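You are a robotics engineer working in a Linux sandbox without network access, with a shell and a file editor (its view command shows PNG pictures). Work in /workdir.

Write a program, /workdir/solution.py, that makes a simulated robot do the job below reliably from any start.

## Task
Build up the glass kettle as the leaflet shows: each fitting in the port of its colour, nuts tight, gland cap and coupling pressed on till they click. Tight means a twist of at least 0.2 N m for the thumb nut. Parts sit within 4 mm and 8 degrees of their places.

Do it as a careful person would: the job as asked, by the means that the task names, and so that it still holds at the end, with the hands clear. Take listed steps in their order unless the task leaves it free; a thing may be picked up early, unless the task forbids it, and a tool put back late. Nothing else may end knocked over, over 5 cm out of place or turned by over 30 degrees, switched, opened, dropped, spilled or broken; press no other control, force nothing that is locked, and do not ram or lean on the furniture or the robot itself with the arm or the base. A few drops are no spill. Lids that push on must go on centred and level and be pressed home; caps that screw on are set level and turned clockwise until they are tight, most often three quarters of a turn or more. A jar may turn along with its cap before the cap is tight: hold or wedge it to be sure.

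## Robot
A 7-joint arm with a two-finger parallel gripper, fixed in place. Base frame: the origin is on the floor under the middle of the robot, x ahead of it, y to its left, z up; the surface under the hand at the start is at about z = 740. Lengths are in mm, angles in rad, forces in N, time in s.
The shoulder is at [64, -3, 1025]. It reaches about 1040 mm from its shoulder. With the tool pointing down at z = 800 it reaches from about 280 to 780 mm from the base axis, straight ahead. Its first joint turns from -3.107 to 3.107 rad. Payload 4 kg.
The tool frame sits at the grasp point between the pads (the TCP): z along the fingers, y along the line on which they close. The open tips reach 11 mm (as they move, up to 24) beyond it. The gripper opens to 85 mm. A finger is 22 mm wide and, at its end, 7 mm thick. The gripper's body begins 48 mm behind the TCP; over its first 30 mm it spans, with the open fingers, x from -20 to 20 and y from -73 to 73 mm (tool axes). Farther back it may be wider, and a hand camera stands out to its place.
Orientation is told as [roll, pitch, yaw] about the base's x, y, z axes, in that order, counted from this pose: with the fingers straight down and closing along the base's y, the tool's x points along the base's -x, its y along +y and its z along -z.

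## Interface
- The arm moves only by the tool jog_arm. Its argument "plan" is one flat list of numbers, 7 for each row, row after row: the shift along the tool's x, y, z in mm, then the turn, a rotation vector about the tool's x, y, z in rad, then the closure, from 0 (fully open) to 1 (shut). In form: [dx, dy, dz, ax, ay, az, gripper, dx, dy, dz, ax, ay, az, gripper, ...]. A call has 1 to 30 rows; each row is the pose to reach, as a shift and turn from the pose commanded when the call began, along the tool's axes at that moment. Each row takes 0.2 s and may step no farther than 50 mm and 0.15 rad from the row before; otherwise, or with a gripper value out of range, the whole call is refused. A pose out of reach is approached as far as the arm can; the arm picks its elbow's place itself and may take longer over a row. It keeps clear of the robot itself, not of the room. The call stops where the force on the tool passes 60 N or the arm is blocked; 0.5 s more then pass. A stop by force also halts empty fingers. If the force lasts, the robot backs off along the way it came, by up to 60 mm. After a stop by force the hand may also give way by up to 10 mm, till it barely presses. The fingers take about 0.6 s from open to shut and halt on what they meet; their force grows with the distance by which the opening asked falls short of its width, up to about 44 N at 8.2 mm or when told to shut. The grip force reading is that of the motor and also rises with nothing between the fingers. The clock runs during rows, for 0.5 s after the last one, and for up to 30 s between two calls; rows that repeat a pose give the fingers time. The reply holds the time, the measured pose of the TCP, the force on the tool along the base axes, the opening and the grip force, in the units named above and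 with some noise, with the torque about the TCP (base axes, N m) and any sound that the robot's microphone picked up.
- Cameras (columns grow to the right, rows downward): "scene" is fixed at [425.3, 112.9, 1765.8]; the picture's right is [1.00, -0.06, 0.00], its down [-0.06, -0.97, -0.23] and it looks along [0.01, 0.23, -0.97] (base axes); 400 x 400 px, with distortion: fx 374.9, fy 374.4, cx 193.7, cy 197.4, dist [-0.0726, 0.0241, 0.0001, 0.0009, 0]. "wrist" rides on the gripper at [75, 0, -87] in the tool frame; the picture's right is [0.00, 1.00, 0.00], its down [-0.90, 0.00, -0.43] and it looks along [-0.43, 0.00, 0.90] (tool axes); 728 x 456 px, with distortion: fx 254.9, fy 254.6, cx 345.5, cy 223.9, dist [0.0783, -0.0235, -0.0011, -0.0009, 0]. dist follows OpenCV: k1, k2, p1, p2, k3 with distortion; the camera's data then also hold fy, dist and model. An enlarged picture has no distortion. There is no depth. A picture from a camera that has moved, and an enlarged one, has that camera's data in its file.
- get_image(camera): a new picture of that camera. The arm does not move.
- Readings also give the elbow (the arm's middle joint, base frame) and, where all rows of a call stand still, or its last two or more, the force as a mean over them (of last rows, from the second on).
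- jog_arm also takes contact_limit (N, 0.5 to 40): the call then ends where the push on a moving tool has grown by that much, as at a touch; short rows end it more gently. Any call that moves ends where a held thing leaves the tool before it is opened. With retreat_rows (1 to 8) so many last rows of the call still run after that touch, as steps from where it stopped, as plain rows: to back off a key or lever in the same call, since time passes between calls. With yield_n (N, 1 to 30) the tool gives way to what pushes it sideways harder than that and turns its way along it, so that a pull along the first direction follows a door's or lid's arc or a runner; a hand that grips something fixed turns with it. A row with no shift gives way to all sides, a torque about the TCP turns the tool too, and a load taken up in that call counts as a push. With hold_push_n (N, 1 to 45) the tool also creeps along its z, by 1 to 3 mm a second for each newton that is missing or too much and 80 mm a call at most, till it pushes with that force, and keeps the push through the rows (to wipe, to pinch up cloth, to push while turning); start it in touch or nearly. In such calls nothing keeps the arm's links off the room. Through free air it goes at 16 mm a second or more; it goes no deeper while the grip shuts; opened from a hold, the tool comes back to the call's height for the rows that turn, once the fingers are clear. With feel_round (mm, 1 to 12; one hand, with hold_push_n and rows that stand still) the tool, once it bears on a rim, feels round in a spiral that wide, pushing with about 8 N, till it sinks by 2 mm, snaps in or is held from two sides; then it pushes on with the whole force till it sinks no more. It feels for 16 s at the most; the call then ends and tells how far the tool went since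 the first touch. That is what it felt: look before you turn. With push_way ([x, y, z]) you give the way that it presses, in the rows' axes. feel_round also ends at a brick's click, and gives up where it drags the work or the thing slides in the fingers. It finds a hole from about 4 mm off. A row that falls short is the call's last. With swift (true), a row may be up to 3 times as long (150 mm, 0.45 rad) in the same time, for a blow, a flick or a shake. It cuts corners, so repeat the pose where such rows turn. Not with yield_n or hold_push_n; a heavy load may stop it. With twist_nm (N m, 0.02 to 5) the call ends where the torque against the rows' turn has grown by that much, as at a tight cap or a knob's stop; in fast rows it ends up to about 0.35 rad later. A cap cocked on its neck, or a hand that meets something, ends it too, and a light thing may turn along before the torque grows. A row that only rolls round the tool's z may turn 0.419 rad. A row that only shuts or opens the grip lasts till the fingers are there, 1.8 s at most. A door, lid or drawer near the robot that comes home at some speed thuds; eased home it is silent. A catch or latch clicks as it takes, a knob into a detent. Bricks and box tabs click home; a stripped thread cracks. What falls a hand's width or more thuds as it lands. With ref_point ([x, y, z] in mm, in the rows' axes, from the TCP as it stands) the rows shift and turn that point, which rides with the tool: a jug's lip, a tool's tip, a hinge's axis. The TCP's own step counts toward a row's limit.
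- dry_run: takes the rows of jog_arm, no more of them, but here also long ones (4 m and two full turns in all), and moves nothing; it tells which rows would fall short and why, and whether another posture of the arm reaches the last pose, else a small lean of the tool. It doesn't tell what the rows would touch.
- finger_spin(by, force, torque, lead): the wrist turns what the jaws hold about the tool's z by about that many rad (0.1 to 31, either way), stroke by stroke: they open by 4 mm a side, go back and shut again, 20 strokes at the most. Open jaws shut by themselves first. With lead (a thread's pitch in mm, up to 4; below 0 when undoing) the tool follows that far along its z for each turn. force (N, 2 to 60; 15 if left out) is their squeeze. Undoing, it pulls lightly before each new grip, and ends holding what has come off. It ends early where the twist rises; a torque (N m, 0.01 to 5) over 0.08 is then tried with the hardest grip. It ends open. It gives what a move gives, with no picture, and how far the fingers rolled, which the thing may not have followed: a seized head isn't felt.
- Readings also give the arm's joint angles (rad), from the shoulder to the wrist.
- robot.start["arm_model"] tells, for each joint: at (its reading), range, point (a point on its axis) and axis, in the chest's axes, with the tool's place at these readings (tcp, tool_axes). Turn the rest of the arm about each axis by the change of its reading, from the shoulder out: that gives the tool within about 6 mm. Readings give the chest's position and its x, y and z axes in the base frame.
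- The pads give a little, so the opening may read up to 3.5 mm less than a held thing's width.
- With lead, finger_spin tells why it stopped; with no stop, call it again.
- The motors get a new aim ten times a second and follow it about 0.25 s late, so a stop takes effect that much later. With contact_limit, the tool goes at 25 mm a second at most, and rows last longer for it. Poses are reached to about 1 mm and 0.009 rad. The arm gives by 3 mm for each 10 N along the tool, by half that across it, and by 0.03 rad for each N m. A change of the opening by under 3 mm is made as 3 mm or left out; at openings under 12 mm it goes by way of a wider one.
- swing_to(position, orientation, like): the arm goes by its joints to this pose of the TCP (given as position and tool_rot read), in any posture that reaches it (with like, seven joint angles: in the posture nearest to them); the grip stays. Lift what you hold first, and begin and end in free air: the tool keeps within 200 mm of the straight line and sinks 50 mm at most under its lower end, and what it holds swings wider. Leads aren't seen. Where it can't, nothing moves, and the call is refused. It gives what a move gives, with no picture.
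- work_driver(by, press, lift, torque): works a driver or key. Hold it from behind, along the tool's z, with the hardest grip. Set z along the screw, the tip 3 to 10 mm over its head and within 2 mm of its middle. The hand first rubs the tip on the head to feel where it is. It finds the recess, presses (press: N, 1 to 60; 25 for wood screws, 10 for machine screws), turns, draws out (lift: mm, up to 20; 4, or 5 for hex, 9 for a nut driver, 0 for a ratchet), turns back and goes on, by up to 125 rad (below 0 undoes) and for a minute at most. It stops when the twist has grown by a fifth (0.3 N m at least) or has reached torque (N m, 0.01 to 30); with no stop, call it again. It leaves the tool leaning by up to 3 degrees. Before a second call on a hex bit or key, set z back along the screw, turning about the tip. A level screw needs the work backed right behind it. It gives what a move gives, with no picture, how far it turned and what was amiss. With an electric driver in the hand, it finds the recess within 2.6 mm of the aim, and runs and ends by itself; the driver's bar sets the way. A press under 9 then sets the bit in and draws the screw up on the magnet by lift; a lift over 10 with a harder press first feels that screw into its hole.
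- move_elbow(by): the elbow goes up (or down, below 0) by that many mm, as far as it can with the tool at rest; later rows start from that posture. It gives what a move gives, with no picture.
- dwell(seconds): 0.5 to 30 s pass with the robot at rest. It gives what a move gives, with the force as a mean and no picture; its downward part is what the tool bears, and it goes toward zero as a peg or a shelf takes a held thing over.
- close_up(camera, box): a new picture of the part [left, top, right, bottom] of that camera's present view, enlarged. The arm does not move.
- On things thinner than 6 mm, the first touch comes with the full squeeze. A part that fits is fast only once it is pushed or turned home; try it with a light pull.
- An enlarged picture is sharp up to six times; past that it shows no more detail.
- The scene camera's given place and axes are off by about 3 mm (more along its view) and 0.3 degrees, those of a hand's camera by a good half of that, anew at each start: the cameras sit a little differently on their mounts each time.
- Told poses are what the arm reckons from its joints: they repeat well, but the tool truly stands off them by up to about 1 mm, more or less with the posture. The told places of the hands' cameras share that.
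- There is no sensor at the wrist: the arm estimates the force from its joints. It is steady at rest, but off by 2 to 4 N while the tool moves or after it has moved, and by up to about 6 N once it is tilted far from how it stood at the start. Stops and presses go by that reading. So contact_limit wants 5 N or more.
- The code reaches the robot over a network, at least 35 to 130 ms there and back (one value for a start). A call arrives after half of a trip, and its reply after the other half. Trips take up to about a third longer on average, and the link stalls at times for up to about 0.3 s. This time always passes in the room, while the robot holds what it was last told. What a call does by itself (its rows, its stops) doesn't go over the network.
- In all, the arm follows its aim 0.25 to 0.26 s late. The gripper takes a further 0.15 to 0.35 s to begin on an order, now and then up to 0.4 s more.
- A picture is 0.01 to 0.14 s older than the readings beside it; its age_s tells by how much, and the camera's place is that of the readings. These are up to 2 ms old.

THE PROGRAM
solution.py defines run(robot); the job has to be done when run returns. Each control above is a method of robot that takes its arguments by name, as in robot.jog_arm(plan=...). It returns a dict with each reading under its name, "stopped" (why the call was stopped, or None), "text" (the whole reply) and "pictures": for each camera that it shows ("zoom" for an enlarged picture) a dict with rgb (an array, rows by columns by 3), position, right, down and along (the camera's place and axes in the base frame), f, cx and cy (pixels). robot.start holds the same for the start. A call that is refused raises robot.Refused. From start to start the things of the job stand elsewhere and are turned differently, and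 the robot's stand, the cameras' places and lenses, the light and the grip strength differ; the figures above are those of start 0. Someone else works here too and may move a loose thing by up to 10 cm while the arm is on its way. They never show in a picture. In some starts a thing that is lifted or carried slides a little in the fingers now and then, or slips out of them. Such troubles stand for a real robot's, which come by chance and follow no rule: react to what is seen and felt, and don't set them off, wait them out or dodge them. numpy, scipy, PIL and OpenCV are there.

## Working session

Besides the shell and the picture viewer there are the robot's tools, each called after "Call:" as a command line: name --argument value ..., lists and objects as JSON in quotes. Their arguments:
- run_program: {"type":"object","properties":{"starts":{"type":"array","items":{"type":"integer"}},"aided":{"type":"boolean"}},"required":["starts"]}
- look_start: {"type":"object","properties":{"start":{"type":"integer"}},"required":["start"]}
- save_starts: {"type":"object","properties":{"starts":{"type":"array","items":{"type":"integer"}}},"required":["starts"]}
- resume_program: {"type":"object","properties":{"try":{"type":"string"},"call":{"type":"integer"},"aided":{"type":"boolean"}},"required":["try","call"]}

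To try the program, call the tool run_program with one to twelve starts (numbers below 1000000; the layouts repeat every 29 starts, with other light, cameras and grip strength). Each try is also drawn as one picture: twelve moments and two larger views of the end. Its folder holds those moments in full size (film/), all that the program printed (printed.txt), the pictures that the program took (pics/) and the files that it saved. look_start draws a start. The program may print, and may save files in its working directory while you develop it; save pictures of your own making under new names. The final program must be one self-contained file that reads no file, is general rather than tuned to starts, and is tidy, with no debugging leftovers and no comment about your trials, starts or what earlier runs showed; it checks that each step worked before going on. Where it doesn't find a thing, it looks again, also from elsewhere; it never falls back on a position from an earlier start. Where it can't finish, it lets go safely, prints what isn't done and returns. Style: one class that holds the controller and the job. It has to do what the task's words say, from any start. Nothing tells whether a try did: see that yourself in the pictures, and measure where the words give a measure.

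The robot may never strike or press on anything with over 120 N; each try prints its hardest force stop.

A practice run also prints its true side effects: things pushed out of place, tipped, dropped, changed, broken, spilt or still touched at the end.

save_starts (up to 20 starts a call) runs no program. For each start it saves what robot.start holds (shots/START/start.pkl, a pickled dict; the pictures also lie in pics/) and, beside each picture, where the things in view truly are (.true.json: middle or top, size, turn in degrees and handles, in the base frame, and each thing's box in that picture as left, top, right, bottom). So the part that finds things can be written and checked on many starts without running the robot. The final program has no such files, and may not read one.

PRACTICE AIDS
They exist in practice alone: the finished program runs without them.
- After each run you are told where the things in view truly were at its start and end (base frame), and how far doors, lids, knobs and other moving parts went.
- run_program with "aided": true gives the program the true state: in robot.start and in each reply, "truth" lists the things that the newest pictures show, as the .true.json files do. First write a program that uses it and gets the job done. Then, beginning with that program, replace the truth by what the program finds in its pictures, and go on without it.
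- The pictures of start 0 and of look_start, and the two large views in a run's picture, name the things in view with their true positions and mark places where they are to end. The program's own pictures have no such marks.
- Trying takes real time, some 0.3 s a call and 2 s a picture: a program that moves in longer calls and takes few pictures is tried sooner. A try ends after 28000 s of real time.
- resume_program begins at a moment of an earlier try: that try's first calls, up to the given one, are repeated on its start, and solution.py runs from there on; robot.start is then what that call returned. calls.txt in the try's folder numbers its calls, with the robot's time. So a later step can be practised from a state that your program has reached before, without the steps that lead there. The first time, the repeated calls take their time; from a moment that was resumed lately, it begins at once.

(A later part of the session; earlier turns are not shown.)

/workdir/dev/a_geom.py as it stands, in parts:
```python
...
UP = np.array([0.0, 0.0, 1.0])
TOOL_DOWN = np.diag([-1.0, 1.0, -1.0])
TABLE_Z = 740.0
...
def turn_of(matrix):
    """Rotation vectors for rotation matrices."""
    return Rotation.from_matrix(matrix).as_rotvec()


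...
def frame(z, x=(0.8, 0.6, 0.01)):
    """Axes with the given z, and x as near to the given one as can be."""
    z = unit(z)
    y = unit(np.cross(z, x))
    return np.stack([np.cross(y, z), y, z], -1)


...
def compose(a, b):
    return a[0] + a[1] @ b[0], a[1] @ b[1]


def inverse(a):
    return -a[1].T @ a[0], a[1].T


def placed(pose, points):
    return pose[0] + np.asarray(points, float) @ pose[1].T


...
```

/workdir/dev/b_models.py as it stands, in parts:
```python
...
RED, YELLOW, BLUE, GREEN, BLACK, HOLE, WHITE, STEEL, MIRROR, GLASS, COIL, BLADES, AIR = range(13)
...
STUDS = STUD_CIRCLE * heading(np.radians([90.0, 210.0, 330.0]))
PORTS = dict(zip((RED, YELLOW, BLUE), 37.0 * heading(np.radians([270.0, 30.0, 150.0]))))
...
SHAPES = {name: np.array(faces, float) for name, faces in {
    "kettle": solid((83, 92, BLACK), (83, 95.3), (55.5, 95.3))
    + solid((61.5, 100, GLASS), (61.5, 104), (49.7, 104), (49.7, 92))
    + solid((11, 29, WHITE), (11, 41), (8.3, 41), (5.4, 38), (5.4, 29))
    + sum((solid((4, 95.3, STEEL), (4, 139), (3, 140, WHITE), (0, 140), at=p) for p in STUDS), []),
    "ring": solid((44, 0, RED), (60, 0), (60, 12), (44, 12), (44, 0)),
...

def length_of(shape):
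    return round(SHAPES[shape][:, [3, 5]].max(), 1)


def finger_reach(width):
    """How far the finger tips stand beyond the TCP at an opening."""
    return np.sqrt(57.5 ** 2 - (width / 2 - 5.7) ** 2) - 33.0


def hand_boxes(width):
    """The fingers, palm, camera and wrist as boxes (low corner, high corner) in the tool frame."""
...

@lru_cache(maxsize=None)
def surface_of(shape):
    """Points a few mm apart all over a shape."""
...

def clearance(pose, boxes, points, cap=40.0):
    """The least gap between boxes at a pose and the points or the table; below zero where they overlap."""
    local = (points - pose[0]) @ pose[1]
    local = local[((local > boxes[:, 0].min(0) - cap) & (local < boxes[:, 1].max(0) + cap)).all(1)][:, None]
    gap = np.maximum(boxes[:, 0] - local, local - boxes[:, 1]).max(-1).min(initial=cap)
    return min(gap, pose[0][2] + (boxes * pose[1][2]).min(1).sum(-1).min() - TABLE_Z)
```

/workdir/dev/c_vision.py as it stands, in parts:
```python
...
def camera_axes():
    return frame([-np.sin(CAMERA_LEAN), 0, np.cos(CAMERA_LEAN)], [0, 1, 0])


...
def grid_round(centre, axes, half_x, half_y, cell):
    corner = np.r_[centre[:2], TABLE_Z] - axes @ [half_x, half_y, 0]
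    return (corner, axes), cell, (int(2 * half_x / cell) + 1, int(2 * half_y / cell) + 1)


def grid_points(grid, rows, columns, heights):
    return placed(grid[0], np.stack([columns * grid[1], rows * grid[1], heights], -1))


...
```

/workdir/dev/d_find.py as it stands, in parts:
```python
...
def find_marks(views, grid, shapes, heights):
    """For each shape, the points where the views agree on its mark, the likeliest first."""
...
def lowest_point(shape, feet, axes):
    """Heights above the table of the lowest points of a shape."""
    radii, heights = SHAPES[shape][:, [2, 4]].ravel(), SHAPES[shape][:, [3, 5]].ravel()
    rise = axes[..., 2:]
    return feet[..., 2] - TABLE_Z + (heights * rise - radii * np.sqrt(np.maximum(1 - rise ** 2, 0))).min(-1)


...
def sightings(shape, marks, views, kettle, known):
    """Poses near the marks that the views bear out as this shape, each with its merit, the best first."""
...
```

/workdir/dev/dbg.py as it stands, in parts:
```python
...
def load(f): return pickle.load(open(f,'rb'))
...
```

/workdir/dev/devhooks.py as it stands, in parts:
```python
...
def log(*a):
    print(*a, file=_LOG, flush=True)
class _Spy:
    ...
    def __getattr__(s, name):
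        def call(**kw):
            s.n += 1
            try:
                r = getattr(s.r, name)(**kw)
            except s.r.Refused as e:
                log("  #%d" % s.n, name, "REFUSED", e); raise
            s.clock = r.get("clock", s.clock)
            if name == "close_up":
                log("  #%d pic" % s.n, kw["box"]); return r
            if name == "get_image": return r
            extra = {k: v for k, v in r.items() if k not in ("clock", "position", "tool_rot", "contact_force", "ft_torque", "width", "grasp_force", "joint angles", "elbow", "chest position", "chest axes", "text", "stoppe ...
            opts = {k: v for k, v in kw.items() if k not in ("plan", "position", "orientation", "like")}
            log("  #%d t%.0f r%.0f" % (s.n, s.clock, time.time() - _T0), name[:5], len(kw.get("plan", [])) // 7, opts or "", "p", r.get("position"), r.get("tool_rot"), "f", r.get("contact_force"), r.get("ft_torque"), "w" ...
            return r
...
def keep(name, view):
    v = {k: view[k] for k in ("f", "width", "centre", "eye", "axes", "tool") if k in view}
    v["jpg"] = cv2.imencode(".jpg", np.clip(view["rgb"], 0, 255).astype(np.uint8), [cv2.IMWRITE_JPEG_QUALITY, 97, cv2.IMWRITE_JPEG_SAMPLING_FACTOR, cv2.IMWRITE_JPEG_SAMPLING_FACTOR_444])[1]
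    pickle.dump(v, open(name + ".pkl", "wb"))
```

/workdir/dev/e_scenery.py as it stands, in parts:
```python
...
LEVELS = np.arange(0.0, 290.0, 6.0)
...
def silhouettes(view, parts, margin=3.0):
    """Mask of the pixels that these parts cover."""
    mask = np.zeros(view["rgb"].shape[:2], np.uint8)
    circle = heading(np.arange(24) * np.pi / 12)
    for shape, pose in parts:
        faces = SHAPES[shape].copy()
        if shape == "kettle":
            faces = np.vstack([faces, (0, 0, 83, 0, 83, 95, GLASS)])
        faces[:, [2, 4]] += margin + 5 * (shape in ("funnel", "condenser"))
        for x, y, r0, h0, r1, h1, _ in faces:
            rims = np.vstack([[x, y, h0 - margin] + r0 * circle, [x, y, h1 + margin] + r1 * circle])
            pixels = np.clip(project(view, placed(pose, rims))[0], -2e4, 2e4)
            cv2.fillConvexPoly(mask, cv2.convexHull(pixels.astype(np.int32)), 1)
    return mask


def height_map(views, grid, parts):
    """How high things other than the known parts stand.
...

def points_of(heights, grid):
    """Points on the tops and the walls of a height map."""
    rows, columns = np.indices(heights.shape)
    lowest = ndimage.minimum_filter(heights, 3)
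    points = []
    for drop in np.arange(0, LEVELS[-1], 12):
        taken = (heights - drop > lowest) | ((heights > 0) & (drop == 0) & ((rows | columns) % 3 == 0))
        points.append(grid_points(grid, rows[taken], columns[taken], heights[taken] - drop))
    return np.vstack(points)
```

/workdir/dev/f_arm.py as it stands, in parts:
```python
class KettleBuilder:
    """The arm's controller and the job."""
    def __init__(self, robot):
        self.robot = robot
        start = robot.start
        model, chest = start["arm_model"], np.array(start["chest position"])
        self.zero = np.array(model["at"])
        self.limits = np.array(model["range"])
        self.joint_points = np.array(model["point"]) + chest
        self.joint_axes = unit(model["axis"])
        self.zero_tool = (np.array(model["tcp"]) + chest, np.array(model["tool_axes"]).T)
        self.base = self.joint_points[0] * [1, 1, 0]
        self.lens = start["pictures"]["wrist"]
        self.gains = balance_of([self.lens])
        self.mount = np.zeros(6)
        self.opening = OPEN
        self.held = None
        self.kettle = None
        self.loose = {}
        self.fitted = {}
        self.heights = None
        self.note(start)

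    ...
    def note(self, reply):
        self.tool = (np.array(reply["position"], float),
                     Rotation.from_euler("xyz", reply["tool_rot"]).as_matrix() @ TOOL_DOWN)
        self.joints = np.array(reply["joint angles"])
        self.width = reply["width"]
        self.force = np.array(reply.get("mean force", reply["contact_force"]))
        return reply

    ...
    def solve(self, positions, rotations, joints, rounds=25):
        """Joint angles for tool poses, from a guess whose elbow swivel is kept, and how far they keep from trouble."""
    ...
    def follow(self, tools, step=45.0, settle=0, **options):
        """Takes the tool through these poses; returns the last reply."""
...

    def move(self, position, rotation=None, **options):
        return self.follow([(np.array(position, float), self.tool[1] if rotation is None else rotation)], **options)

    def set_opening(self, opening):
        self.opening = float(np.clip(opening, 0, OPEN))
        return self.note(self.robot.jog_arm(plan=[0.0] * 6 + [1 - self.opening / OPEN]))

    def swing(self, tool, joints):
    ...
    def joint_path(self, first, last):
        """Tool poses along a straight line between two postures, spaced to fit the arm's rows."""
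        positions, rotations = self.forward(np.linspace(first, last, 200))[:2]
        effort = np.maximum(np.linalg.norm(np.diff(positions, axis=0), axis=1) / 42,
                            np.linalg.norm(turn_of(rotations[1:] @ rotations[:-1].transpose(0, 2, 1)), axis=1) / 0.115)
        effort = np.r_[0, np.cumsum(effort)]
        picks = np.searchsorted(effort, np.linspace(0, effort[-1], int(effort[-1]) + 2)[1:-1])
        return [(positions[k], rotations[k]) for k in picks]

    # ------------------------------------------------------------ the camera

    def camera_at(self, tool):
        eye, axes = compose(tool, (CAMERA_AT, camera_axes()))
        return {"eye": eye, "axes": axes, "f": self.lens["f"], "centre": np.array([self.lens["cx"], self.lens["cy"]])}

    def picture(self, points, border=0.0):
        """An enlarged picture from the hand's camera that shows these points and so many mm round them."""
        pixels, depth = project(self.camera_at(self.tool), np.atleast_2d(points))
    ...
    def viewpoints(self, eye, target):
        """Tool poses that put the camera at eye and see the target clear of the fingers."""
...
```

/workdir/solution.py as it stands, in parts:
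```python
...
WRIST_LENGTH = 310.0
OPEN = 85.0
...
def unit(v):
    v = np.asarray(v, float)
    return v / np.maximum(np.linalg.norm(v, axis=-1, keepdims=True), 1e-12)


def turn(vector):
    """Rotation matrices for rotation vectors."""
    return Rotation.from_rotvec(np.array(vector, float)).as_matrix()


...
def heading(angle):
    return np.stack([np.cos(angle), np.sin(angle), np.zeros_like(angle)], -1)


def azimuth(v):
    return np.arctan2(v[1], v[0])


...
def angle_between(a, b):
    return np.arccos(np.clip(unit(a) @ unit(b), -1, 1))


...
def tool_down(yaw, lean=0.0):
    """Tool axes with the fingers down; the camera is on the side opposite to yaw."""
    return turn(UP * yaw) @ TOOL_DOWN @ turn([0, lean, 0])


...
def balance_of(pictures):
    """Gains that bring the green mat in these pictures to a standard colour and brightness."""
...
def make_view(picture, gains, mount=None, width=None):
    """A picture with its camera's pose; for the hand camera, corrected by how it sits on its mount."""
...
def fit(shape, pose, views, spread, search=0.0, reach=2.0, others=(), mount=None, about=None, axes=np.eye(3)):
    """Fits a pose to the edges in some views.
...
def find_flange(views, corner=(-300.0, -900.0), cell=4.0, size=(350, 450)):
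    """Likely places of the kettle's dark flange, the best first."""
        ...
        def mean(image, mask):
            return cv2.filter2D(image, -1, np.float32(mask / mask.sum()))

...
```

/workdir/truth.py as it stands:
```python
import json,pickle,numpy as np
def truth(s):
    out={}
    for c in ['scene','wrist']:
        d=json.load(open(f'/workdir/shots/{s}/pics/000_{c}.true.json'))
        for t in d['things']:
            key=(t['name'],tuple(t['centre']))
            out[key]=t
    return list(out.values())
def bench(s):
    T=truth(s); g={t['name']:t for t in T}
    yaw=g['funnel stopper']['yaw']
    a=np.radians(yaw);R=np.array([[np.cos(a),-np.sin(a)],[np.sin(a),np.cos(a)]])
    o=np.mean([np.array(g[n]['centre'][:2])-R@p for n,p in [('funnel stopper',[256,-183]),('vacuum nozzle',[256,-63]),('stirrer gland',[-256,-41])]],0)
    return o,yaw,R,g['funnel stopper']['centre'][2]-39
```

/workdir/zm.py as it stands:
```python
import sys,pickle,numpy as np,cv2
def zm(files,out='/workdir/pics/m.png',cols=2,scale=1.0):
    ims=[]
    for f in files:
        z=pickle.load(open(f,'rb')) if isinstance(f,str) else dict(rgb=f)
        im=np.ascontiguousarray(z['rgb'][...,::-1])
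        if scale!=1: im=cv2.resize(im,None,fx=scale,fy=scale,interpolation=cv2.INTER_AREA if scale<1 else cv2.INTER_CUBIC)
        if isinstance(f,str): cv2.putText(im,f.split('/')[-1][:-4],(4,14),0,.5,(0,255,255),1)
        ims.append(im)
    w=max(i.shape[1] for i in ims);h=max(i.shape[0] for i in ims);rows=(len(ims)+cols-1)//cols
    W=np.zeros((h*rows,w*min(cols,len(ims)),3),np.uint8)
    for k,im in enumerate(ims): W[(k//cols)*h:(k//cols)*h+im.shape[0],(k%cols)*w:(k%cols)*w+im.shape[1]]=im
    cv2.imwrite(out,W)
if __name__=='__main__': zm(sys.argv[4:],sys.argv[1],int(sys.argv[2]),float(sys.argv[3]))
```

```bash
cd /workdir && cat > /tmp/a.py <<'E'
exec(open('/workdir/dev/dbg.py').read())
for s in range(0,29,3):
    S=load(f'/workdir/shots/{s}/start.pkl'); p=S['pictures']['wrist']
    tool=(np.array(S['position']),Rotation.from_euler('xyz',S['tool_rot']).as_matrix()@TOOL_DOWN)
    c=compose(inverse(tool),(np.array(p['position']),frame(p['along'],p['right'])))
    print(s,S['position'],S['tool_rot'],c[0],turn_of(c[1]@camera_axes().T)*1000,p['f'],p['rgb'].shape,p['along'])
print(S.keys())
E
python3 /tmp/a.py; grep -n "swing" dev/base0.py | head; head -12 runs/006_start0/calls.txt
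```

```text
0 [313.7, 347.0, 1063.6] [0.0, 0.0, 0.0] [ 75.7   0.  -87.5] [-0.353 -0.404  0.275] 254.9 (456, 728, 3) [ 0.431  0.    -0.902]
3 [412.1, 293.1, 1099.3] [0.0, 0.002, -0.002] [ 74.875  -0.349 -87.45 ] [-0.919 -0.433 -0.764] 254.9 (456, 728, 3) [ 0.429  0.    -0.903]
6 [353.7, 293.0, 1060.2] [0.0, 0.002, 0.0] [ 74.675   0.1   -87.551] [ 0.946 -0.078  0.572] 254.9 (456, 728, 3) [ 0.429 -0.001 -0.903]
9 [459.2, 26.8, 1090.5] [0.003, -0.002, -0.007] [ 75.026   0.036 -87.451] [-1.208  1.35  -0.744] 254.9 (456, 728, 3) [ 0.431  0.001 -0.902]
12 [267.3, 374.2, 1088.9] [0.0, 0.0, 0.0] [ 74.7  -0.2 -87.3] [ 0.818 -0.537  0.608] 254.9 (456, 728, 3) [ 0.431 -0.001 -0.902]
15 [489.2, -22.3, 1060.8] [0.002, -0.002, -0.002] [ 75.325   0.224 -87.551] [-0.364 -0.592 -0.078] 254.9 (456, 728, 3) [ 0.433  0.001 -0.901]
18 [145.0, -347.3, 1124.8] [0.0, 0.0, 0.0] [ 74.9  -0.4 -87.5] [0.843 0.133 1.02 ] 254.9 (456, 728, 3) [ 0.431 -0.001 -0.902]
21 [107.0, 418.5, 1043.8] [0.0, 0.0, 0.0] [ 74.6   0.  -87.7] [-1.638  0.895  0.181] 254.9 (456, 728, 3) [ 0.43   0.001 -0.903]
24 [421.6, 184.4, 1109.1] [0.0, 0.0, 0.0] [ 75.3  -0.1 -87.7] [-1.26   0.986  0.319] 254.9 (456, 728, 3) [ 0.43   0.001 -0.903]
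27 [211.4, 422.9, 1023.9] [0.002, -0.002, 0.0] [ 75.125   0.775 -87.649] [ 1.631  0.836 -1.083] 254.9 (456, 728, 3) [ 0.432  0.001 -0.902]
dict_keys(['stopped', 'text', 'clock', 'position', 'tool_rot', 'contact_force', 'ft_torque', 'width', 'grasp_force', 'joint angles', 'elbow', 'chest position', 'chest axes', 'pictures', 'arm_model'])
58:    def swing(s,p,R):
63:            r=s.note(s.r.swing_to(position=p.tolist(),orientation=Rot.from_matrix(R@R0).as_euler('xyz').tolist(),**kw))
66:        log('swing err',(s.p-p).round(2),vrot(s.R@R.T).round(4),'dq',None if b is None else (s.q-b[1]).round(2),'q',s.q,'f',s.f,r['stopped'],'dt %.1f'%(r['clock']-t))
104:        if not s.swing(up,R): return
1 1.3 s jog_arm
2 5.8 s swing_to
3 7.0 s jog_arm
4 7.0 s close_up
5 7.1 s close_up
6 8.2 s jog_arm
7 15.1 s swing_to
8 16.3 s jog_arm
9 16.4 s close_up
10 17.4 s jog_arm
11 21.4 s swing_to
12 23.2 s jog_arm
```

```bash
cd /workdir && python3 - <<'E'
s=open('dev/b_models.py').read()
s=s.replace('''def length_of(shape):''','''def shape_of(name):
    return name.split()[0]


def length_of(shape):''')
s=s.replace('''def clearance(pose''','''def box_of(shape):
    return np.array([(surface_of(shape).min(0), surface_of(shape).max(0))])


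def clearance(pose''')
s=s.replace('''    points = []
    for x, y, r0, h0, r1, h1, _ in SHAPES[shape]:
        for share''','''    points = []
    for x, y, r0, h0, r1, h1, _ in body_of(shape):
        for share''')
s=s.replace('''@lru_cache(maxsize=None)
def surface_of''','''def body_of(shape):
    """The faces of a shape, for the kettle with a wall round its stand."""
    return np.vstack([SHAPES[shape]] + [(0, 0, 83, 0, 83, 92, GLASS)] * (shape == "kettle"))


@lru_cache(maxsize=None)
def surface_of''')
open('dev/b_models.py','w').write(s)
s=open('dev/e_scenery.py').read()
s=s.replace('''        faces = SHAPES[shape].copy()
        if shape == "kettle":
            faces = np.vstack([faces, (0, 0, 83, 0, 83, 95, GLASS)])
''','''        faces = body_of(shape)
''')
a=s.index('def points_of')
s=s[:a]+'''def points_of(heights, grid):
    """Points on the tops and the walls of a height map."""
    rows, columns = np.indices(heights.shape)
    lowest = ndimage.minimum_filter(heights, 3)
    points = []
    for drop in np.arange(0, LEVELS[-1], 18):
        wall = (heights - drop > lowest) & ((drop == 0) | ((rows + columns) % 3 == 0))
        taken = wall | ((heights > 0) & (drop == 0) & (rows % 5 == 0) & (columns % 5 == 0))
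        points.append(grid_points(grid, rows[taken], columns[taken], heights[taken] - drop - 3))
    return np.vstack(points)


# ---------------------------------------------------------------- the job and its grips

# In the leaflet's order: what takes the part, its foot's place there, and how far above that its way in begins.
JOB = {
    "ring": ("kettle", (0, 0, 104), 36),
    "stirrer": ("kettle", (0, 0, 25), 16),
    "plate": ("kettle", (0, 0, 116), 89),
    "nut 1": ("plate", STUDS[0] + 10 * UP, 14),
    "nut 2": ("plate", STUDS[1] + 10 * UP, 14),
    "nut 3": ("plate", STUDS[2] + 10 * UP, 14),
    "gland": ("plate", (0, 0, 23), 66),
    "cap": ("gland", (0, 0, 37), 29),
    "coupling": ("stirrer", (0, 0, 165), 15),
    "pocket": ("plate", PORTS[RED] - 42 * UP, 68),
    "thermometer": ("pocket", (0, 0, 12), 72),
    "funnel": ("plate", PORTS[YELLOW] - 8 * UP, 34),
    "stopper": ("funnel", (0, 0, 115), 14),
    "condenser": ("plate", PORTS[BLUE] + 4 * UP, 22),
    "nozzle": ("condenser", (0, 0, 112), 14),
}

# Sections that the pads may take: lowest and highest point, and radius.
SECTIONS = {
    "ring": ((0, 12, 8),), "stirrer": ((130, 178, 5), (95, 140, 5), (55, 100, 5)), "plate": ((26, 44, 13.4),),
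    "nut": ((2, 17, 12.4),), "gland": ((21, 37, 13),), "cap": ((0, 13, 13),), "coupling": ((3, 22, 11),),
    "pocket": ((68, 84, 12),), "thermometer": ((78, 90, 17), (25, 60, 2.5)), "funnel": ((72, 103, 17), (111, 129, 12)),
    "stopper": ((14, 28, 11),), "condenser": ((107, 126, 12), (52, 78, 16)), "nozzle": ((14, 27, 11),),
}


@lru_cache(maxsize=None)
def grips_of(shape):
    """Ways to hold a shape: (drawback, tool pose in the shape's frame, width, angle between tool and shape)."""
    grips = []
    for low, high, radius in SECTIONS[shape]:
        width, tip = 2 * radius, finger_reach(2 * radius)
        slim = shape not in ("ring", "plate", "nut", "cap", "coupling", "gland", "stopper", "nozzle")
        angles = np.radians((0, 15, 30, 45, 60, 75, 90, 135) if slim else (0, 15, 30))
        for angle, side, bite, rise in itertools.product(angles, (1, -1), (7, 10, 14, 20), (0, 4, 8)):
            axis = np.array([-side * np.sin(angle), 0, -np.cos(angle)])
            outward = np.array([side * np.cos(angle), 0, -np.sin(angle)])
            if angle < 0.3 or (angle < 0.6 and not slim):
                if bite != 20 or (side < 0 and not angle):
                    continue
                foot = tip * UP - axis * (low + 2.5 + rise + 11 * np.sin(angle))
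                foot += axis * 0 + np.array([side, 0, 0]) * (high - low) / 3 * np.sin(angle)
            else:
                corner = np.array([-11 * np.sign(outward[0]), 0, tip])
                chord = corner + bite * outward + np.arange(-40, 40)[:, None] * axis
                chord = chord[(np.abs(chord[:, 0]) <= 11) & (chord[:, 2] <= tip) & (chord[:, 2] >= tip - 38)]
                foot = chord.mean(0) - axis * ((low + high) / 2 + rise)
            part = (foot - (52 * np.array([0, 1, 0]) if shape == "ring" else 0), frame(axis, outward))
            contact = foot + np.arange(low, high)[:, None] * axis
            touch = ((np.abs(contact[:, 0]) <= 11) & (contact[:, 2] <= tip) & (contact[:, 2] >= tip - 38)).sum()
            gap = clearance((TABLE_Z * 2 * UP, np.eye(3)), hand_boxes(width + 1), placed(part, surface_of(shape)) + TABLE_Z * 2 * UP)
            if touch >= 5 and (gap > 0 or shape == "ring"):
                grips.append((6 / min(touch, 20) + 0.3 * angle + 0.3 * (side < 0), inverse(part), width, angle))
    return grips


'''
open('dev/e_scenery.py','w').write(s)
E
cat > /tmp/a.py <<'E'
exec(open('/workdir/dev/dbg.py').read())
import collections
for sh in SECTIONS:
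    G=grips_of(sh); print(sh,len(G),dict(collections.Counter((round(np.degrees(g[3])),round(g[2])) for g in G)))
g=[g for g in grips_of('stirrer') if abs(g[3]-.785)<.01][0]; print(g)
print(grips_of('ring')[0]); print(grips_of('nut')[0],grips_of('nut')[3])
E
python3 /tmp/a.py
```

```text
ring 4 {(0, 16): 2, (15, 16): 2}
stirrer 414 {(0, 10): 3, (15, 10): 8, (30, 10): 70, (45, 10): 72, (60, 10): 72, (75, 10): 72, (90, 10): 72, (135, 10): 45}
plate 11 {(0, 27): 3, (15, 27): 4, (30, 27): 4}
nut 8 {(0, 25): 2, (15, 25): 4, (30, 25): 2}
gland 9 {(0, 26): 3, (15, 26): 4, (30, 26): 2}
cap 6 {(0, 26): 2, (15, 26): 2, (30, 26): 2}
coupling 13 {(0, 22): 3, (15, 22): 6, (30, 22): 4}
pocket 151 {(0, 24): 3, (15, 24): 4, (30, 24): 24, (45, 24): 24, (60, 24): 24, (75, 24): 24, (90, 24): 24, (135, 24): 24}
thermometer 254 {(0, 34): 2, (15, 34): 2, (30, 34): 24, (45, 34): 24, (60, 34): 24, (75, 34): 24, (90, 34): 24, (135, 34): 24, (45, 5): 10, (60, 5): 24, (75, 5): 24, (90, 5): 24, (135, 5): 24}
funnel 260 {(0, 34): 3, (15, 34): 6, (30, 34): 24, (45, 34): 24, (60, 34): 24, (75, 34): 24, (90, 34): 24, (135, 34): 24, (0, 24): 3, (15, 24): 4, (30, 24): 12, (45, 24): 14, (60, 24): 18, (75, 24): 22, (90, 24): 24, (135, 24): 10}
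stopper 6 {(0, 22): 2, (15, 22): 2, (30, 22): 2}
condenser 248 {(0, 24): 3, (15, 24): 6, (30, 24): 12, (45, 24): 14, (60, 24): 16, (75, 24): 20, (90, 24): 24, (135, 24): 6, (0, 32): 3, (15, 32): 6, (30, 32): 18, (45, 32): 24, (60, 32): 24, (75, 32): 24, (90, 32): 24, (135, 32): 24}
nozzle 6 {(0, 22): 2, (15, 22): 2, (30, 22): 2}
(np.float64(0.6641908775906631), (array([ 18.099,   0.   , 163.043]), array([[ 0.707,  0.   , -0.707],
       [ 0.   , -1.   , -0.   ],
       [-0.707,  0.   , -0.707]])), 10, np.float64(0.7853981633974483))
(np.float64(0.6666666666666666), (array([  0.   , -52.   ,  26.954]), array([[ 1.,  0.,  0.],
       [ 0., -1., -0.],
       [-0.,  0., -1.]])), 16, np.float64(0.0))
(np.float64(0.5), (array([ 0.   ,  0.   , 28.608]), array([[ 1.,  0.,  0.],
       [ 0., -1., -0.],
       [-0.,  0., -1.]])), 24.8, np.float64(0.0)) (np.float64(1.2785398163397448), (array([ 4.99 ,  0.   , 34.969]), array([[ 0.966,  0.   , -0.259],
       [ 0.   , -1.   , -0.   ],
       [-0.259,  0.   , -0.966]])), 24.8, np.float64(0.2617993877991494))
```

```bash
cd /workdir && python3 - <<'E'
s=open('dev/e_scenery.py').read()
a=s.index('@lru_cache(maxsize=None)\ndef grips_of')
s=s[:a]+'''SLIM = ("stirrer", "pocket", "thermometer", "funnel", "condenser")


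def on_pads(points, width):
    behind_tip = finger_reach(width) - points[:, 2]
    return (np.abs(points[:, 0]) <= 11) & (behind_tip >= 0) & (behind_tip <= 38)


@lru_cache(maxsize=None)
def grips_of(shape):
    """Ways to hold a shape, each with its drawback, the tool's pose on it, the width and the tool's lean to it."""
    grips = []
    leans = np.radians((0, 15, 30, 45, 60, 75, 90, 135) if shape in SLIM else (0, 15, 30))
    for (low, high, radius), lean, side in itertools.product(SECTIONS[shape], leans, (1, -1)):
        width, tip = 2 * radius, finger_reach(2 * radius) * UP
        axis = np.array([-side * np.sin(lean), 0, -np.cos(lean)])
        outward = np.array([side * np.cos(lean), 0, -np.sin(lean)])
        if shape in SLIM and lean > 0.3:
            corner = tip - [11 * np.sign(outward[0]), 0, 0]
            lines = [corner + bite * outward + np.arange(-40, 40)[:, None] * axis for bite in (5, 7, 10, 14, 20)]
            feet = [line[on_pads(line, width)].mean(0) - ((low + high) / 2 + rise) * axis
                    for line in lines for rise in (0, 4, 8)]
        else:
            feet = [tip + np.sin(lean) * (10 * outward - 11 * axis) - (low + rise) * axis
                    for rise in (2.5, 5, 8) if lean or side > 0]
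        for foot in feet:
            touch = on_pads(foot + np.arange(low, high)[:, None] * axis, width).sum()
            part = (foot + [0, 52 * (shape == "ring"), 0], frame(axis, outward))
            if touch >= 5 and (shape == "ring" or gap_between(hand_boxes(width + 1), placed(part, surface_of(shape))) > 0):
                drawback = 6 / min(touch, 20) + 0.3 * lean + 0.3 * (side < 0)
                grips.append({"drawback": drawback, "tool": inverse(part), "width": width, "lean": lean})
    return grips


def resting_pose(shape, middle, direction):
    """How a part rests on the bench: a slim one lies with its top towards a direction, any other stands."""
    axes = UP[None]
    if shape in SLIM:
        rises = np.linspace(-0.3, 0.3, 61)[:, None]
        axes = unit(heading(direction) + rises * UP)
    feet = np.r_[middle[:2], TABLE_Z] - axes * length_of(shape) / 2
    lowest = lowest_point(shape, feet, axes)
    return feet[lowest.argmax()] - lowest.max() * UP, frame(axes[lowest.argmax()], UP + heading(direction) / 9)


def above(pose, height):
    return pose[0] + height * UP, pose[1]


def rolled(pose, angle):
    return pose[0], pose[1] @ turn(UP * angle)


'''
s=s.replace('"nozzle": ((14, 27, 11),),\n}\n\n\nSLIM','"nozzle": ((14, 27, 11),),\n}\nSLIM')
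open('dev/e_scenery.py','w').write(s)
s=open('dev/b_models.py').read()
a=s.index('def clearance')
s=s[:a]+'''def gap_between(boxes, points, cap=40.0):
    """The least gap between boxes and points; below zero where they overlap."""
    points = points[((points > boxes[:, 0].min(0) - cap) & (points < boxes[:, 1].max(0) + cap)).all(1)][:, None]
    return np.maximum(boxes[:, 0] - points, points - boxes[:, 1]).max(-1).min(initial=cap)


def height_of(pose, boxes):
    """How far boxes at a pose keep above the table."""
    return pose[0][2] + (boxes * pose[1][2]).min(1).sum(-1).min() - TABLE_Z


def clearance(pose, boxes, points):
    return min(gap_between(boxes, (points - pose[0]) @ pose[1]), height_of(pose, boxes))


'''
open('dev/b_models.py','w').write(s)
s=open('dev/f_arm.py').read()
s=s.replace('''        self.kettle = None
        self.loose = {}
        self.fitted = {}
        self.heights = None
''','''        self.loose = {}
        self.fitted = {}
        self.scenery = np.zeros((0, 3))
''')
s=s.replace('''    def move(self, position, rotation=None, **options):
        return self.follow([(np.array(position, float), self.tool[1] if rotation is None else rotation)], **options)
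''','''    def move(self, tool, **options):
        return self.follow([tool], **options)

    def rise(self, height, **options):
        return self.move(above(self.tool, height), **options)
''')
a=s.index('    # ------------------------------------------------------------ the camera')
s=s[:a]+'''    def parts(self, *but):
        """Shapes and poses of the kettle and of the parts that aren't in the hand."""
        return [(shape_of(name), pose) for name, pose in {**self.fitted, **self.loose}.items() if name not in but]

    def obstacles(self, *but):
        return np.vstack([self.scenery] + [placed(pose, surface_of(shape)) for shape, pose in self.parts(*but)])

    def room_at(self, tool, points):
        """How far the hand and what it holds would keep from these points and the table."""
        room = clearance(tool, hand_boxes(self.opening + 9), points)
        if self.held:
            room = min(room, clearance(compose(tool, self.held["pose"]), box_of(shape_of(self.held["name"])), points))
        return room

    def raised(self, tool, joints, height):
        """A pose that the arm reaches at some height over a tool pose, or as nearly over it as can be."""
        outward = (tool[0] - WRIST_LENGTH * tool[1][:, 2] - self.base) * [1, 1, 0]
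        pull = unit(outward) * np.sign(450 - np.linalg.norm(outward))
        positions = tool[0] + max(height - tool[0][2], 0) * UP + np.arange(0, 300, 20)[:, None] * pull
        postures, margin = self.solve(positions, np.tile(tool[1], (15, 1, 1)), np.tile(joints, (15, 1)))
        best = np.argmax(margin > 0.03)
        return (positions[best], tool[1]), postures[best]

    def travel(self, tool):
        """Takes the hand to a pose, over everything that stands in its way."""
        joints, points = self.postures([tool])[0][0], self.obstacles()
        for height in np.arange(min(self.tool[0][2], tool[0][2]), TABLE_Z + 600, 35):
            (first, start), (last, end) = self.raised(self.tool, self.joints, height), self.raised(tool, joints, height)
            path = [first] + self.joint_path(start, end) + [last]
            if all(self.room_at(pose, points) > 25 for pose in path):
                break
        if np.abs(end - start).max() < 0.5:
            return self.follow(path + [tool], settle=1)
        self.move(first)
        line = unit(last[0] - first[0])
        stray = max(np.linalg.norm(np.cross(pose[0] - first[0], line)) for pose in path)
        if stray > 180 or not self.swing(last, end):
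            self.follow(path[1:])
            if np.abs(self.joints - end).max() > 0.3:
                self.swing(last, end)
        return self.move(tool, settle=1)

    def easiest(self, tools, room=10.0):
        """Of these tool poses, the one with room round it that the arm takes most easily."""
        if not tools:
            return None
        joints, cost = self.postures(tools)
        cost += 0.25 * np.abs(joints - self.joints).max(1)
        points = self.obstacles()
        return next((tools[k] for k in np.argsort(cost)
                     if np.isfinite(cost[k]) and self.room_at(tools[k], points) > room), None)

'''+s[a:]
s+='''
    def look_from(self, eye, target, border):
        """A picture of a target from an eye point, or from as near to it as the arm gets."""
        outward = unit((eye - self.base) * [1, 1, 0])
        for pull in np.arange(0, 300, 35) * np.sign(520 - (eye - self.base) @ outward):
            tool = self.easiest(self.viewpoints(eye + pull * outward, target), room=30)
            if tool:
                self.travel(tool)
                return [self.picture(target, border)]
        return []

    def two_views(self, tool, points, border):
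        """Pictures from a little aside of a tool pose and from the pose itself, where the hand stays."""
        sideways = azimuth(tool[1][:, 1])
        views = []
        for angles in ((0, np.pi), (np.pi / 2, -np.pi / 2, 0.8, -0.8, 2.3, -2.3)):
            aside = self.easiest([(tool[0] + 40 * UP + 70 * heading(sideways + a), tool[1]) for a in angles])
            if aside:
                self.travel(aside)
                views.append(self.picture(points, border))
                self.follow([above(tool, 40), tool], settle=1)
                break
        else:
            self.travel(tool)
        return views + [self.picture(points, border)]

'''
open('dev/f_arm.py','w').write(s)
E
cat > dev/g_look.py <<'E'
    # ------------------------------------------------------------ finding and measuring

    def find_kettle(self):
        """Finds the kettle and learns from it how the hand's camera sits on its mount."""
        pictures = self.robot.start["pictures"]
        views = [make_view(pictures["wrist"], self.gains, self.mount, OPEN)]
        for aside in (-0.9, 0.9, 0.0):
            scene = pictures["scene"]
            for centre in find_flange(views + [make_view(scene, balance_of([scene]))])[:2]:
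                if self.calibrate(centre):
                    return
            self.travel((self.base + 400 * heading(aside) + (TABLE_Z + 380) * UP, tool_down(aside + np.pi)))
            pictures = self.robot.get_image(camera="scene")["pictures"]
            views.append(make_view(self.robot.get_image(camera="wrist")["pictures"]["wrist"], self.gains, self.mount, OPEN))
        raise RuntimeError("the kettle isn't to be found")

    def calibrate(self, centre):
        outward = azimuth(centre - self.base)
        over = self.easiest([(centre + 300 * UP, tool_down(outward + np.pi))])
        if not over:
            return False
        self.travel(over)
        views = [self.picture(centre + 100 * UP, 115)]
        pose = (centre, turn(UP * (outward - np.pi / 2)))
        pose = fit("kettle", pose, views, [10, 10, 0.5, 0.001, 0.001, 0.001], search=20, reach=3)[0]
        pose, support = max((fit("kettle", rolled(pose, angle), views, [1, 1, 0.5, 0.001, 0.001, 0.1], reach=4)
                             for angle in np.radians(np.arange(-54, 60, 6))), key=lambda result: result[1])
        if support < 0.4:
            return False
        pose, views = (np.r_[pose[0][:2], TABLE_Z], pose[1]), []
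        for roll in (0.0, -2.0, 2.0):
            over = (pose[0] + 270 * UP, tool_down(outward + np.pi + roll))
            self.travel(over)
            views.append(self.picture(pose[0] + 100 * UP, 105))
            self.rise(-90, settle=1)
            views.append(self.picture(pose[0] + 100 * UP, 95))
            self.rise(90)
        for reach in (5.0, 1.5):
            pose, support = fit("kettle", pose, views, [5, 5, 0.02, 0.003, 0.003, 0.03], reach=reach, mount=self.mount,
                                about=np.zeros(3))
        self.fitted["kettle"] = pose
        return support > 0.4

    def survey(self):
        """Looks over the whole bench for the loose parts and for what else stands there."""
        kettle, close, wide = self.fitted["kettle"], [], []
        for row, y in enumerate((-220, -50, 120)):
            for x in (-300, -100, 100, 300)[::(-1) ** row]:
                target = placed(kettle, [0.85 * x, 0.8 * y, 0])
                close += self.look_from(placed(kettle, [x, y, 440]), target, 205)
                wide.append(self.picture(target, 2000))
        self.loose = {}
        self.identify([name for name in JOB if name not in self.fitted], close,
                      grid_round(placed(kettle, [0, -10, 0]), kettle[1], 420, 300, 2.5))
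        grid = grid_round(kettle[0], kettle[1], 650, 450, 3.0)
        self.scenery = points_of(height_map(close + wide, grid, self.parts()), grid)

    def identify(self, names, views, grid):
        """Notes where the views show these loose parts."""
        shapes = [shape for shape in MARKS if shape in map(shape_of, names)]
        marks = find_marks(views, grid, shapes, np.arange(6.0, 140.0, 6.0))
        for shape in shapes:
            found = sightings(shape, marks[shape], views, self.fitted["kettle"], self.parts())
            for name, (score, support, pose) in zip((name for name in names if shape_of(name) == shape), found):
                if score + support > 0.6:
                    self.loose[name] = pose

    def measure(self, name, pose, views, slack=4.0, tilt=0.05, roll=0.05):
        """The pose of a part that stands about here, and the share of its edges that the views bear out."""
        shape, others = shape_of(name), self.parts(name)
        if self.held:
            others.append((shape_of(self.held["name"]), compose(self.tool, self.held["pose"])))
        others = [other for other in others if np.linalg.norm(other[1][0] - pose[0]) < 250]
        spread = [slack, slack, slack, tilt, tilt, roll]
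        pose = fit(shape, pose, views, spread, search=1.5 * slack, reach=3, finest=1.0, others=others, axes=pose[1])[0]
        return fit(shape, pose, views, spread, reach=1.0, finest=0.5, others=others, axes=pose[1])

    def measure_held(self, view):
        """Notes how the part lies in the fingers; returns the share of its edges that the view bears out."""
        shape, pose = shape_of(self.held["name"]), compose(self.tool, self.held["pose"])
        about = placed(inverse(self.held["pose"]), UP * (finger_reach(self.width) - 8))
        for search, reach, finest in ((3.0, 2.0, 0.8), (0.0, 0.8, 0.4)):
            pose, support = fit(shape, pose, [view], [1.0, 1.0, 1.0, 0.01, 0.03, 0.02], search, reach, finest,
                                about=about, axes=self.tool[1])
        self.held["pose"] = compose(inverse(self.tool), pose)
        return support

E
cat > dev/h_job.py <<'E'
    # ------------------------------------------------------------ planning a grip

    def seats(self, name):
        """The poses in which a part is fitted: one for the plate, and any turn for the others."""
        host, place, _ = JOB[name]
        pose = self.fitted[host]
        seat = (placed(pose, place), pose[1])
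        return [rolled(seat, angle) for angle in np.arange(1 if name == "plate" else 24) * np.pi / 12]

    def hindrance(self, tool, width, points):
        """The drawback of having the open hand at a pose, for want of room, and the opening to have there."""
        for opening, drawback in ((width + 22, 0.0), (width + 14, 0.1), (width + 8, 0.4)):
            boxes = hand_boxes(opening)
            gap = gap_between(boxes, (points - tool[0]) @ tool[1])
            body = gap_between(boxes[8:], (points - tool[0]) @ tool[1])
            if gap > 2 and body > 6 or opening == width + 8:
                break
        boxes = hand_boxes(width)
        if gap < 0.5 or body < 4 or height_of(tool, boxes) < 1.5 or height_of(tool, boxes[8:]) < 8:
            return np.inf, opening
        return drawback + 0.3 / gap + 3 / body, opening

    def plan(self, name, pose, goals, fitting):
        """The best grip that takes a part from a pose to one of the goals, or None."""
        shape, points = shape_of(name), self.obstacles(name)
        grips = [grip for grip in grips_of(shape) if not (fitting and grip["lean"] > (1.6 if shape in SLIM else 0))]
        start = np.arctan2(pose[1][2, 1], pose[1][2, 0]) if abs(pose[1][2, 2]) < 0.95 else 0.0
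        choices = [(grip, roll, compose(rolled(pose, roll), grip["tool"]))
                   for grip in grips for roll in start + np.arange(24) * np.pi / 12]
        choices = [choice for choice in choices if choice[2][1][2, 2] < -0.3
                   and height_of(choice[2], hand_boxes(choice[0]["width"])) > 1.5]
        if not choices:
            return None
        costs = self.postures([tool for _, _, tool in choices])[1] + self.postures([above(tool, 60) for _, _, tool in choices])[1]
        costs = costs / 2 + [grip["drawback"] + abs(tool[1][2, 1]) for grip, _, tool in choices]
        best, endings = {"cost": np.inf}, {}
        for k in np.argsort(costs):
            grip, roll, tool = choices[k]
            if costs[k] + min((ending[0] for ending in endings.values()), default=0) % 99 >= best["cost"]:
                break
            key = (id(grip), roll * (shape == "plate"))
            if key in endings and not np.isfinite(endings[key][0]):
                continue
            hindrance, opening = self.hindrance(tool, grip["width"], points)
            if not np.isfinite(hindrance):
                continue
            if key not in endings:
                endings[key] = self.ending(name, grip, [rolled(goal, key[1]) for goal in goals], points, fitting)
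            cost = costs[k] + hindrance + endings[key][0]
            if cost < best["cost"]:
                best = {"cost": cost, "on": compose(rolled((np.zeros(3), np.eye(3)), roll), grip["tool"]),
                        "width": grip["width"], "opening": opening, "lean": grip["lean"], **endings[key][1]}
        return best if "on" in best else None

    def ending(self, name, grip, goals, points, fitting):
        """The drawback and the details of the best way to bring a part in this grip to one of the goals."""
        way = JOB[name][2] if fitting else 0
        tools = [compose(goal, grip["tool"]) for goal in goals]
        costs = (self.postures(tools)[1] + self.postures([above(tool, way + 60) for tool in tools])[1]) / 2
        best = (np.inf, {})
        for short in (0, 4, 8, 12) if way > 20 and grip["lean"] else (0,):
            for k in np.argsort(costs):
                if costs[k] + 0.04 * short >= best[0]:
                    break
                hindrance, opening = self.hindrance(above(tools[k], short), grip["width"], points)
                if costs[k] + 0.04 * short + hindrance < best[0]:
                    best = (costs[k] + 0.04 * short + hindrance, {"end": tools[k], "short": short, "release": opening})
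        return best

    # ------------------------------------------------------------ taking and fitting

    def take(self, name, plan):
        """Measures a loose part closely and picks it up."""
        shape, pose = shape_of(name), self.loose[name]
        self.opening = plan["opening"]
        outline = placed(pose, surface_of(shape))
        views = self.two_views(above(compose(pose, plan["on"]), 60), outline, 15)
        upright = abs(pose[1][2, 2]) > 0.995
        pose, support = self.measure(name, pose, views, tilt=0.01 if upright else 0.05)
        self.loose[name] = pose
        tool = compose(pose, plan["on"])
        self.move(above(tool, 35))
        self.move(tool, contact_limit=8.0)
        self.set_opening(plan["width"] - 9)
        self.held = {"name": name, "pose": compose(inverse(self.tool), self.loose.pop(name))}
        self.rise(30, step=10)
        return True

    def bring(self, name, plan):
        """Brings the held part over its seat and lines it up; returns the tool's pose for the seat."""
        host, place, way = JOB[name]
        shape = shape_of(name)
        hover = way + 15
        part = compose(above(plan["end"], hover), self.held["pose"])
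        points = np.vstack([placed(part, surface_of(shape)), placed(self.fitted[host], place) + [[0, 0, way]]])
        views = self.two_views(above(plan["end"], hover), points, 30)
        self.measure_held(views[-1])
        pose, support = self.measure(host, self.fitted[host], views, slack=2.0, tilt=0.01, roll=0.005)
        axes = pose[1] if shape == "plate" else frame(pose[1][:, 2], compose(self.tool, self.held["pose"])[1][:, 0])
        return compose((placed(pose, place), axes), inverse(self.held["pose"])), (placed(pose, place), axes)

    def let_go(self, opening):
        self.set_opening(opening)
        self.held = None
E
cat > build.py <<'E'
import glob,sys,base64,zlib
# usage: build.py [exp.py [state.pkl]]  -> solution.py ; without argument the final program
parts=[open(f).read() for f in sorted(glob.glob('/workdir/dev/[a-h]_*.py'))]
if len(sys.argv)>1:
    state=base64.b64encode(zlib.compress(open(sys.argv[2],'rb').read())) if len(sys.argv)>2 else None
    parts+=['\n\n_STATE=%r\n'%state,open('/workdir/dev/devhooks.py').read(),open(sys.argv[1]).read()]
else: parts+=[open('/workdir/dev/z_run.py').read()]
open('/workdir/solution.py','w').write(''.join(parts))
E
python3 - <<'E'
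s=open('/workdir/dev/devhooks.py').read()
s+='''import base64, zlib
def rv(R): return np.degrees(turn_of(R))
def dpose(a, b): return "d %s tilt %.1f" % (b[0] - a[0], np.degrees(angle_between(a[1][:, 2], b[1][:, 2])))
def save(k, tag):
    d = {a: b for a, b in k.__dict__.items() if a != "robot"}; d["lens"] = dict(d["lens"], rgb=np.zeros(d["lens"]["rgb"].shape, np.uint8))
    d["scenery"] = np.float32(d["scenery"]); pickle.dump((k.robot.n, d), open("state_%03d_%s.pkl" % (k.robot.n, tag.replace(" ", "")), "wb"))
    log("== state", k.robot.n, tag)
def begin(robot):
    robot = _Spy(robot)
    if _STATE is None: return KettleBuilder(robot)
    k = KettleBuilder.__new__(KettleBuilder); robot.n, d = pickle.loads(zlib.decompress(base64.b64decode(_STATE)))
    k.__dict__.update(d); k.robot = robot
    if "position" in robot.start: k.note(robot.start)
    return k
def _wrap(name, after):
    f = getattr(KettleBuilder, name, None)
    if f is None: return
    def g(self, *a, **kw):
        t = time.process_time(); held = self.held and dict(self.held); r = f(self, *a, **kw); after(self, r, held, time.process_time() - t, *a, **kw); return r
    setattr(KettleBuilder, name, g)
def _pic(k, v, held, t, *a, **kw):
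    keep("v%03d" % k.robot.n, v); v["n"] = k.robot.n
def _fits(shape, pose, views):
    pickle.dump((shape, pose, [v.get("n") for v in views]), open("fit%03d_%s.pkl" % (views[-1].get("n", 0), shape), "wb"))
def _meas(k, r, held, t, name, pose, views, *a, **kw):
    log("MEASURE", name, dpose(pose, r[0]), "at", r[0][0], "axis", r[0][1][:, 2] * 100, "support %.2f" % r[1], "cpu %.1f" % t); _fits(shape_of(name), r[0], views)
def _held(k, r, held, t, view, *a, **kw):
    log("HELD", held["name"], dpose(held["pose"], k.held["pose"]), rv(k.held["pose"][1] @ held["pose"][1].T), "support", r); _fits(shape_of(held["name"]), compose(k.tool, k.held["pose"]), [view])
def _plan(k, r, held, t, name, *a, **kw):
    log("PLAN", name, r and {x: (np.round(y[0], 1) if x in ("on", "end") else np.round(y, 2)) for x, y in r.items()}, "cpu %.1f" % t)
_wrap("picture", _pic); _wrap("measure", _meas); _wrap("measure_held", _held); _wrap("plan", _plan)
'''
s=s.replace('''"p", r.get("position"), r.get("tool_rot"), "f", r.get("contact_force"), r.get("ft_torque"), "w", r.get("width"), r.get("grasp_force"), "q", np.array(r.get("joint angles", [])), r["stopped"] or "", extra or "")''','''"p", r.get("position"), r.get("tool_rot"), "f", r.get("contact_force"), r.get("ft_torque"), "w", r.get("width"), r.get("grasp_force"), "q3 %.1f" % r["joint angles"][2], r["stopped"] or "", extra or "")''')
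open('/workdir/dev/devhooks.py','w').write(s)
E
cat > dev/x3.py <<'E'
def run(robot):
    k=begin(robot)
    if _STATE is None:
        k.find_kettle(); log('kettle',k.fitted['kettle'][0],rv(k.fitted['kettle'][1]),k.mount*[1,1,1,1e3,1e3,1e3])
        k.survey(); k.rise(0); log(k.loose.keys(),len(k.scenery)); save(k,'survey')
    for name in ['ring']:
        plan=k.plan(name,k.loose[name],k.seats(name),True)
        k.take(name,plan)
        tool,seat=k.bring(name,plan)
        k.move(above(tool,JOB[name][2]+5))
        k.move(above(tool,-1),contact_limit=6.)
        log('short',k.tool[0]-tool[0])
        k.let_go(plan['release']); k.fitted[name]=seat
        k.rise(80,settle=1); k.measure(name,seat,[k.picture(seat[0],80)]); k.rise(0); save(k,name)
E
python3 build.py dev/x3.py && python3 -c "import ast;ast.parse(open('solution.py').read())"
```

```text
(no output)
```

Call:
run_program --starts '[0]'

```text
start 0: the program ran to its end; ended at 149 s after 94 calls; force stops 0; side effects: none; picture: runs/011_start0/film.png
truly, at the start (base frame, mm): paddle stirrer middle [551.0, 563.0, 755.0], turned 75.0 degrees; seal ring middle [414.0, 166.0, 746.0], turned -135.0 degrees; head plate middle [232.0, 379.0, 762.0], turned 129.0 degrees; stirrer gland middle [234.0, 561.0, 817.0], turned -45.0 degrees; thermometer pocket middle [321.0, 484.0, 749.0], turned 158.0 degrees; stem thermometer middle [352.0, 291.0, 750.0], turned -25.0 degrees; dropping funnel middle [671.0, 237.0, 757.0], turned -165.0 degrees; funnel stopper middle [496.0, 98.0, 779.0], turned -45.0 degrees; coil condenser middle [595.0, 101.0, 803.0], turned -172.0 degrees; vacuum nozzle middle [581.0, 183.0, 788.0], turned -45.0 degrees; gland cap middle [376.0, 631.0, 747.0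], turned -59.0 degrees; stirrer coupling middle [561.0, 363.0, 751.0], turned -20.0 degrees; thumb nut middle [538.0, 275.0, 748.0], turned 6.0 degrees; thumb nut middle [621.0, 389.0, 748.0], turned -8.0 degrees; thumb nut middle [404.0, 545.0, 748.0], turned 23.0 degrees; glass kettle middle [444.0, 409.0, 810.0], turned -45.0 degrees
truly, at the end (base frame, mm): paddle stirrer middle [551.0, 563.0, 755.0], turned 75.0 degrees; seal ring middle [446.0, 410.0, 848.0], turned 45.0 degrees; head plate middle [232.0, 379.0, 762.0], turned 129.0 degrees; thermometer pocket middle [321.0, 484.0, 749.0], turned 158.0 degrees; stem thermometer middle [352.0, 291.0, 750.0], turned -25.0 degrees; dropping funnel middle [671.0, 237.0, 757.0], turned -165.0 degrees; funnel stopper middle [496.0, 98.0, 779.0], turned -45.0 degrees; coil condenser middle [595.0, 101.0, 803.0], turned -172.0 degrees; vacuum nozzle middle [581.0, 183.0, 788.0], turned -45.0 degrees; stirrer coupling middle [561.0, 363.0, 751.0], turned -20.0 degrees; thumb nut middle [538.0, 275.0, 748.0], turned 6.0 degrees; thumb nut middle [621.0, 389.0, 748.0], turned -8.0 degrees; thumb nut middle [404.0, 545.0, 748.0], turned 23.0 degrees; glass kettle middle [444.0, 409.0, 810.0], turned -45.0 degrees; leaflet middle [671.0, 635.0, 873.0], turned -45.0 degrees; collar nut middle [186.0, 677.0, 753.0], turned -45.0 degrees
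```

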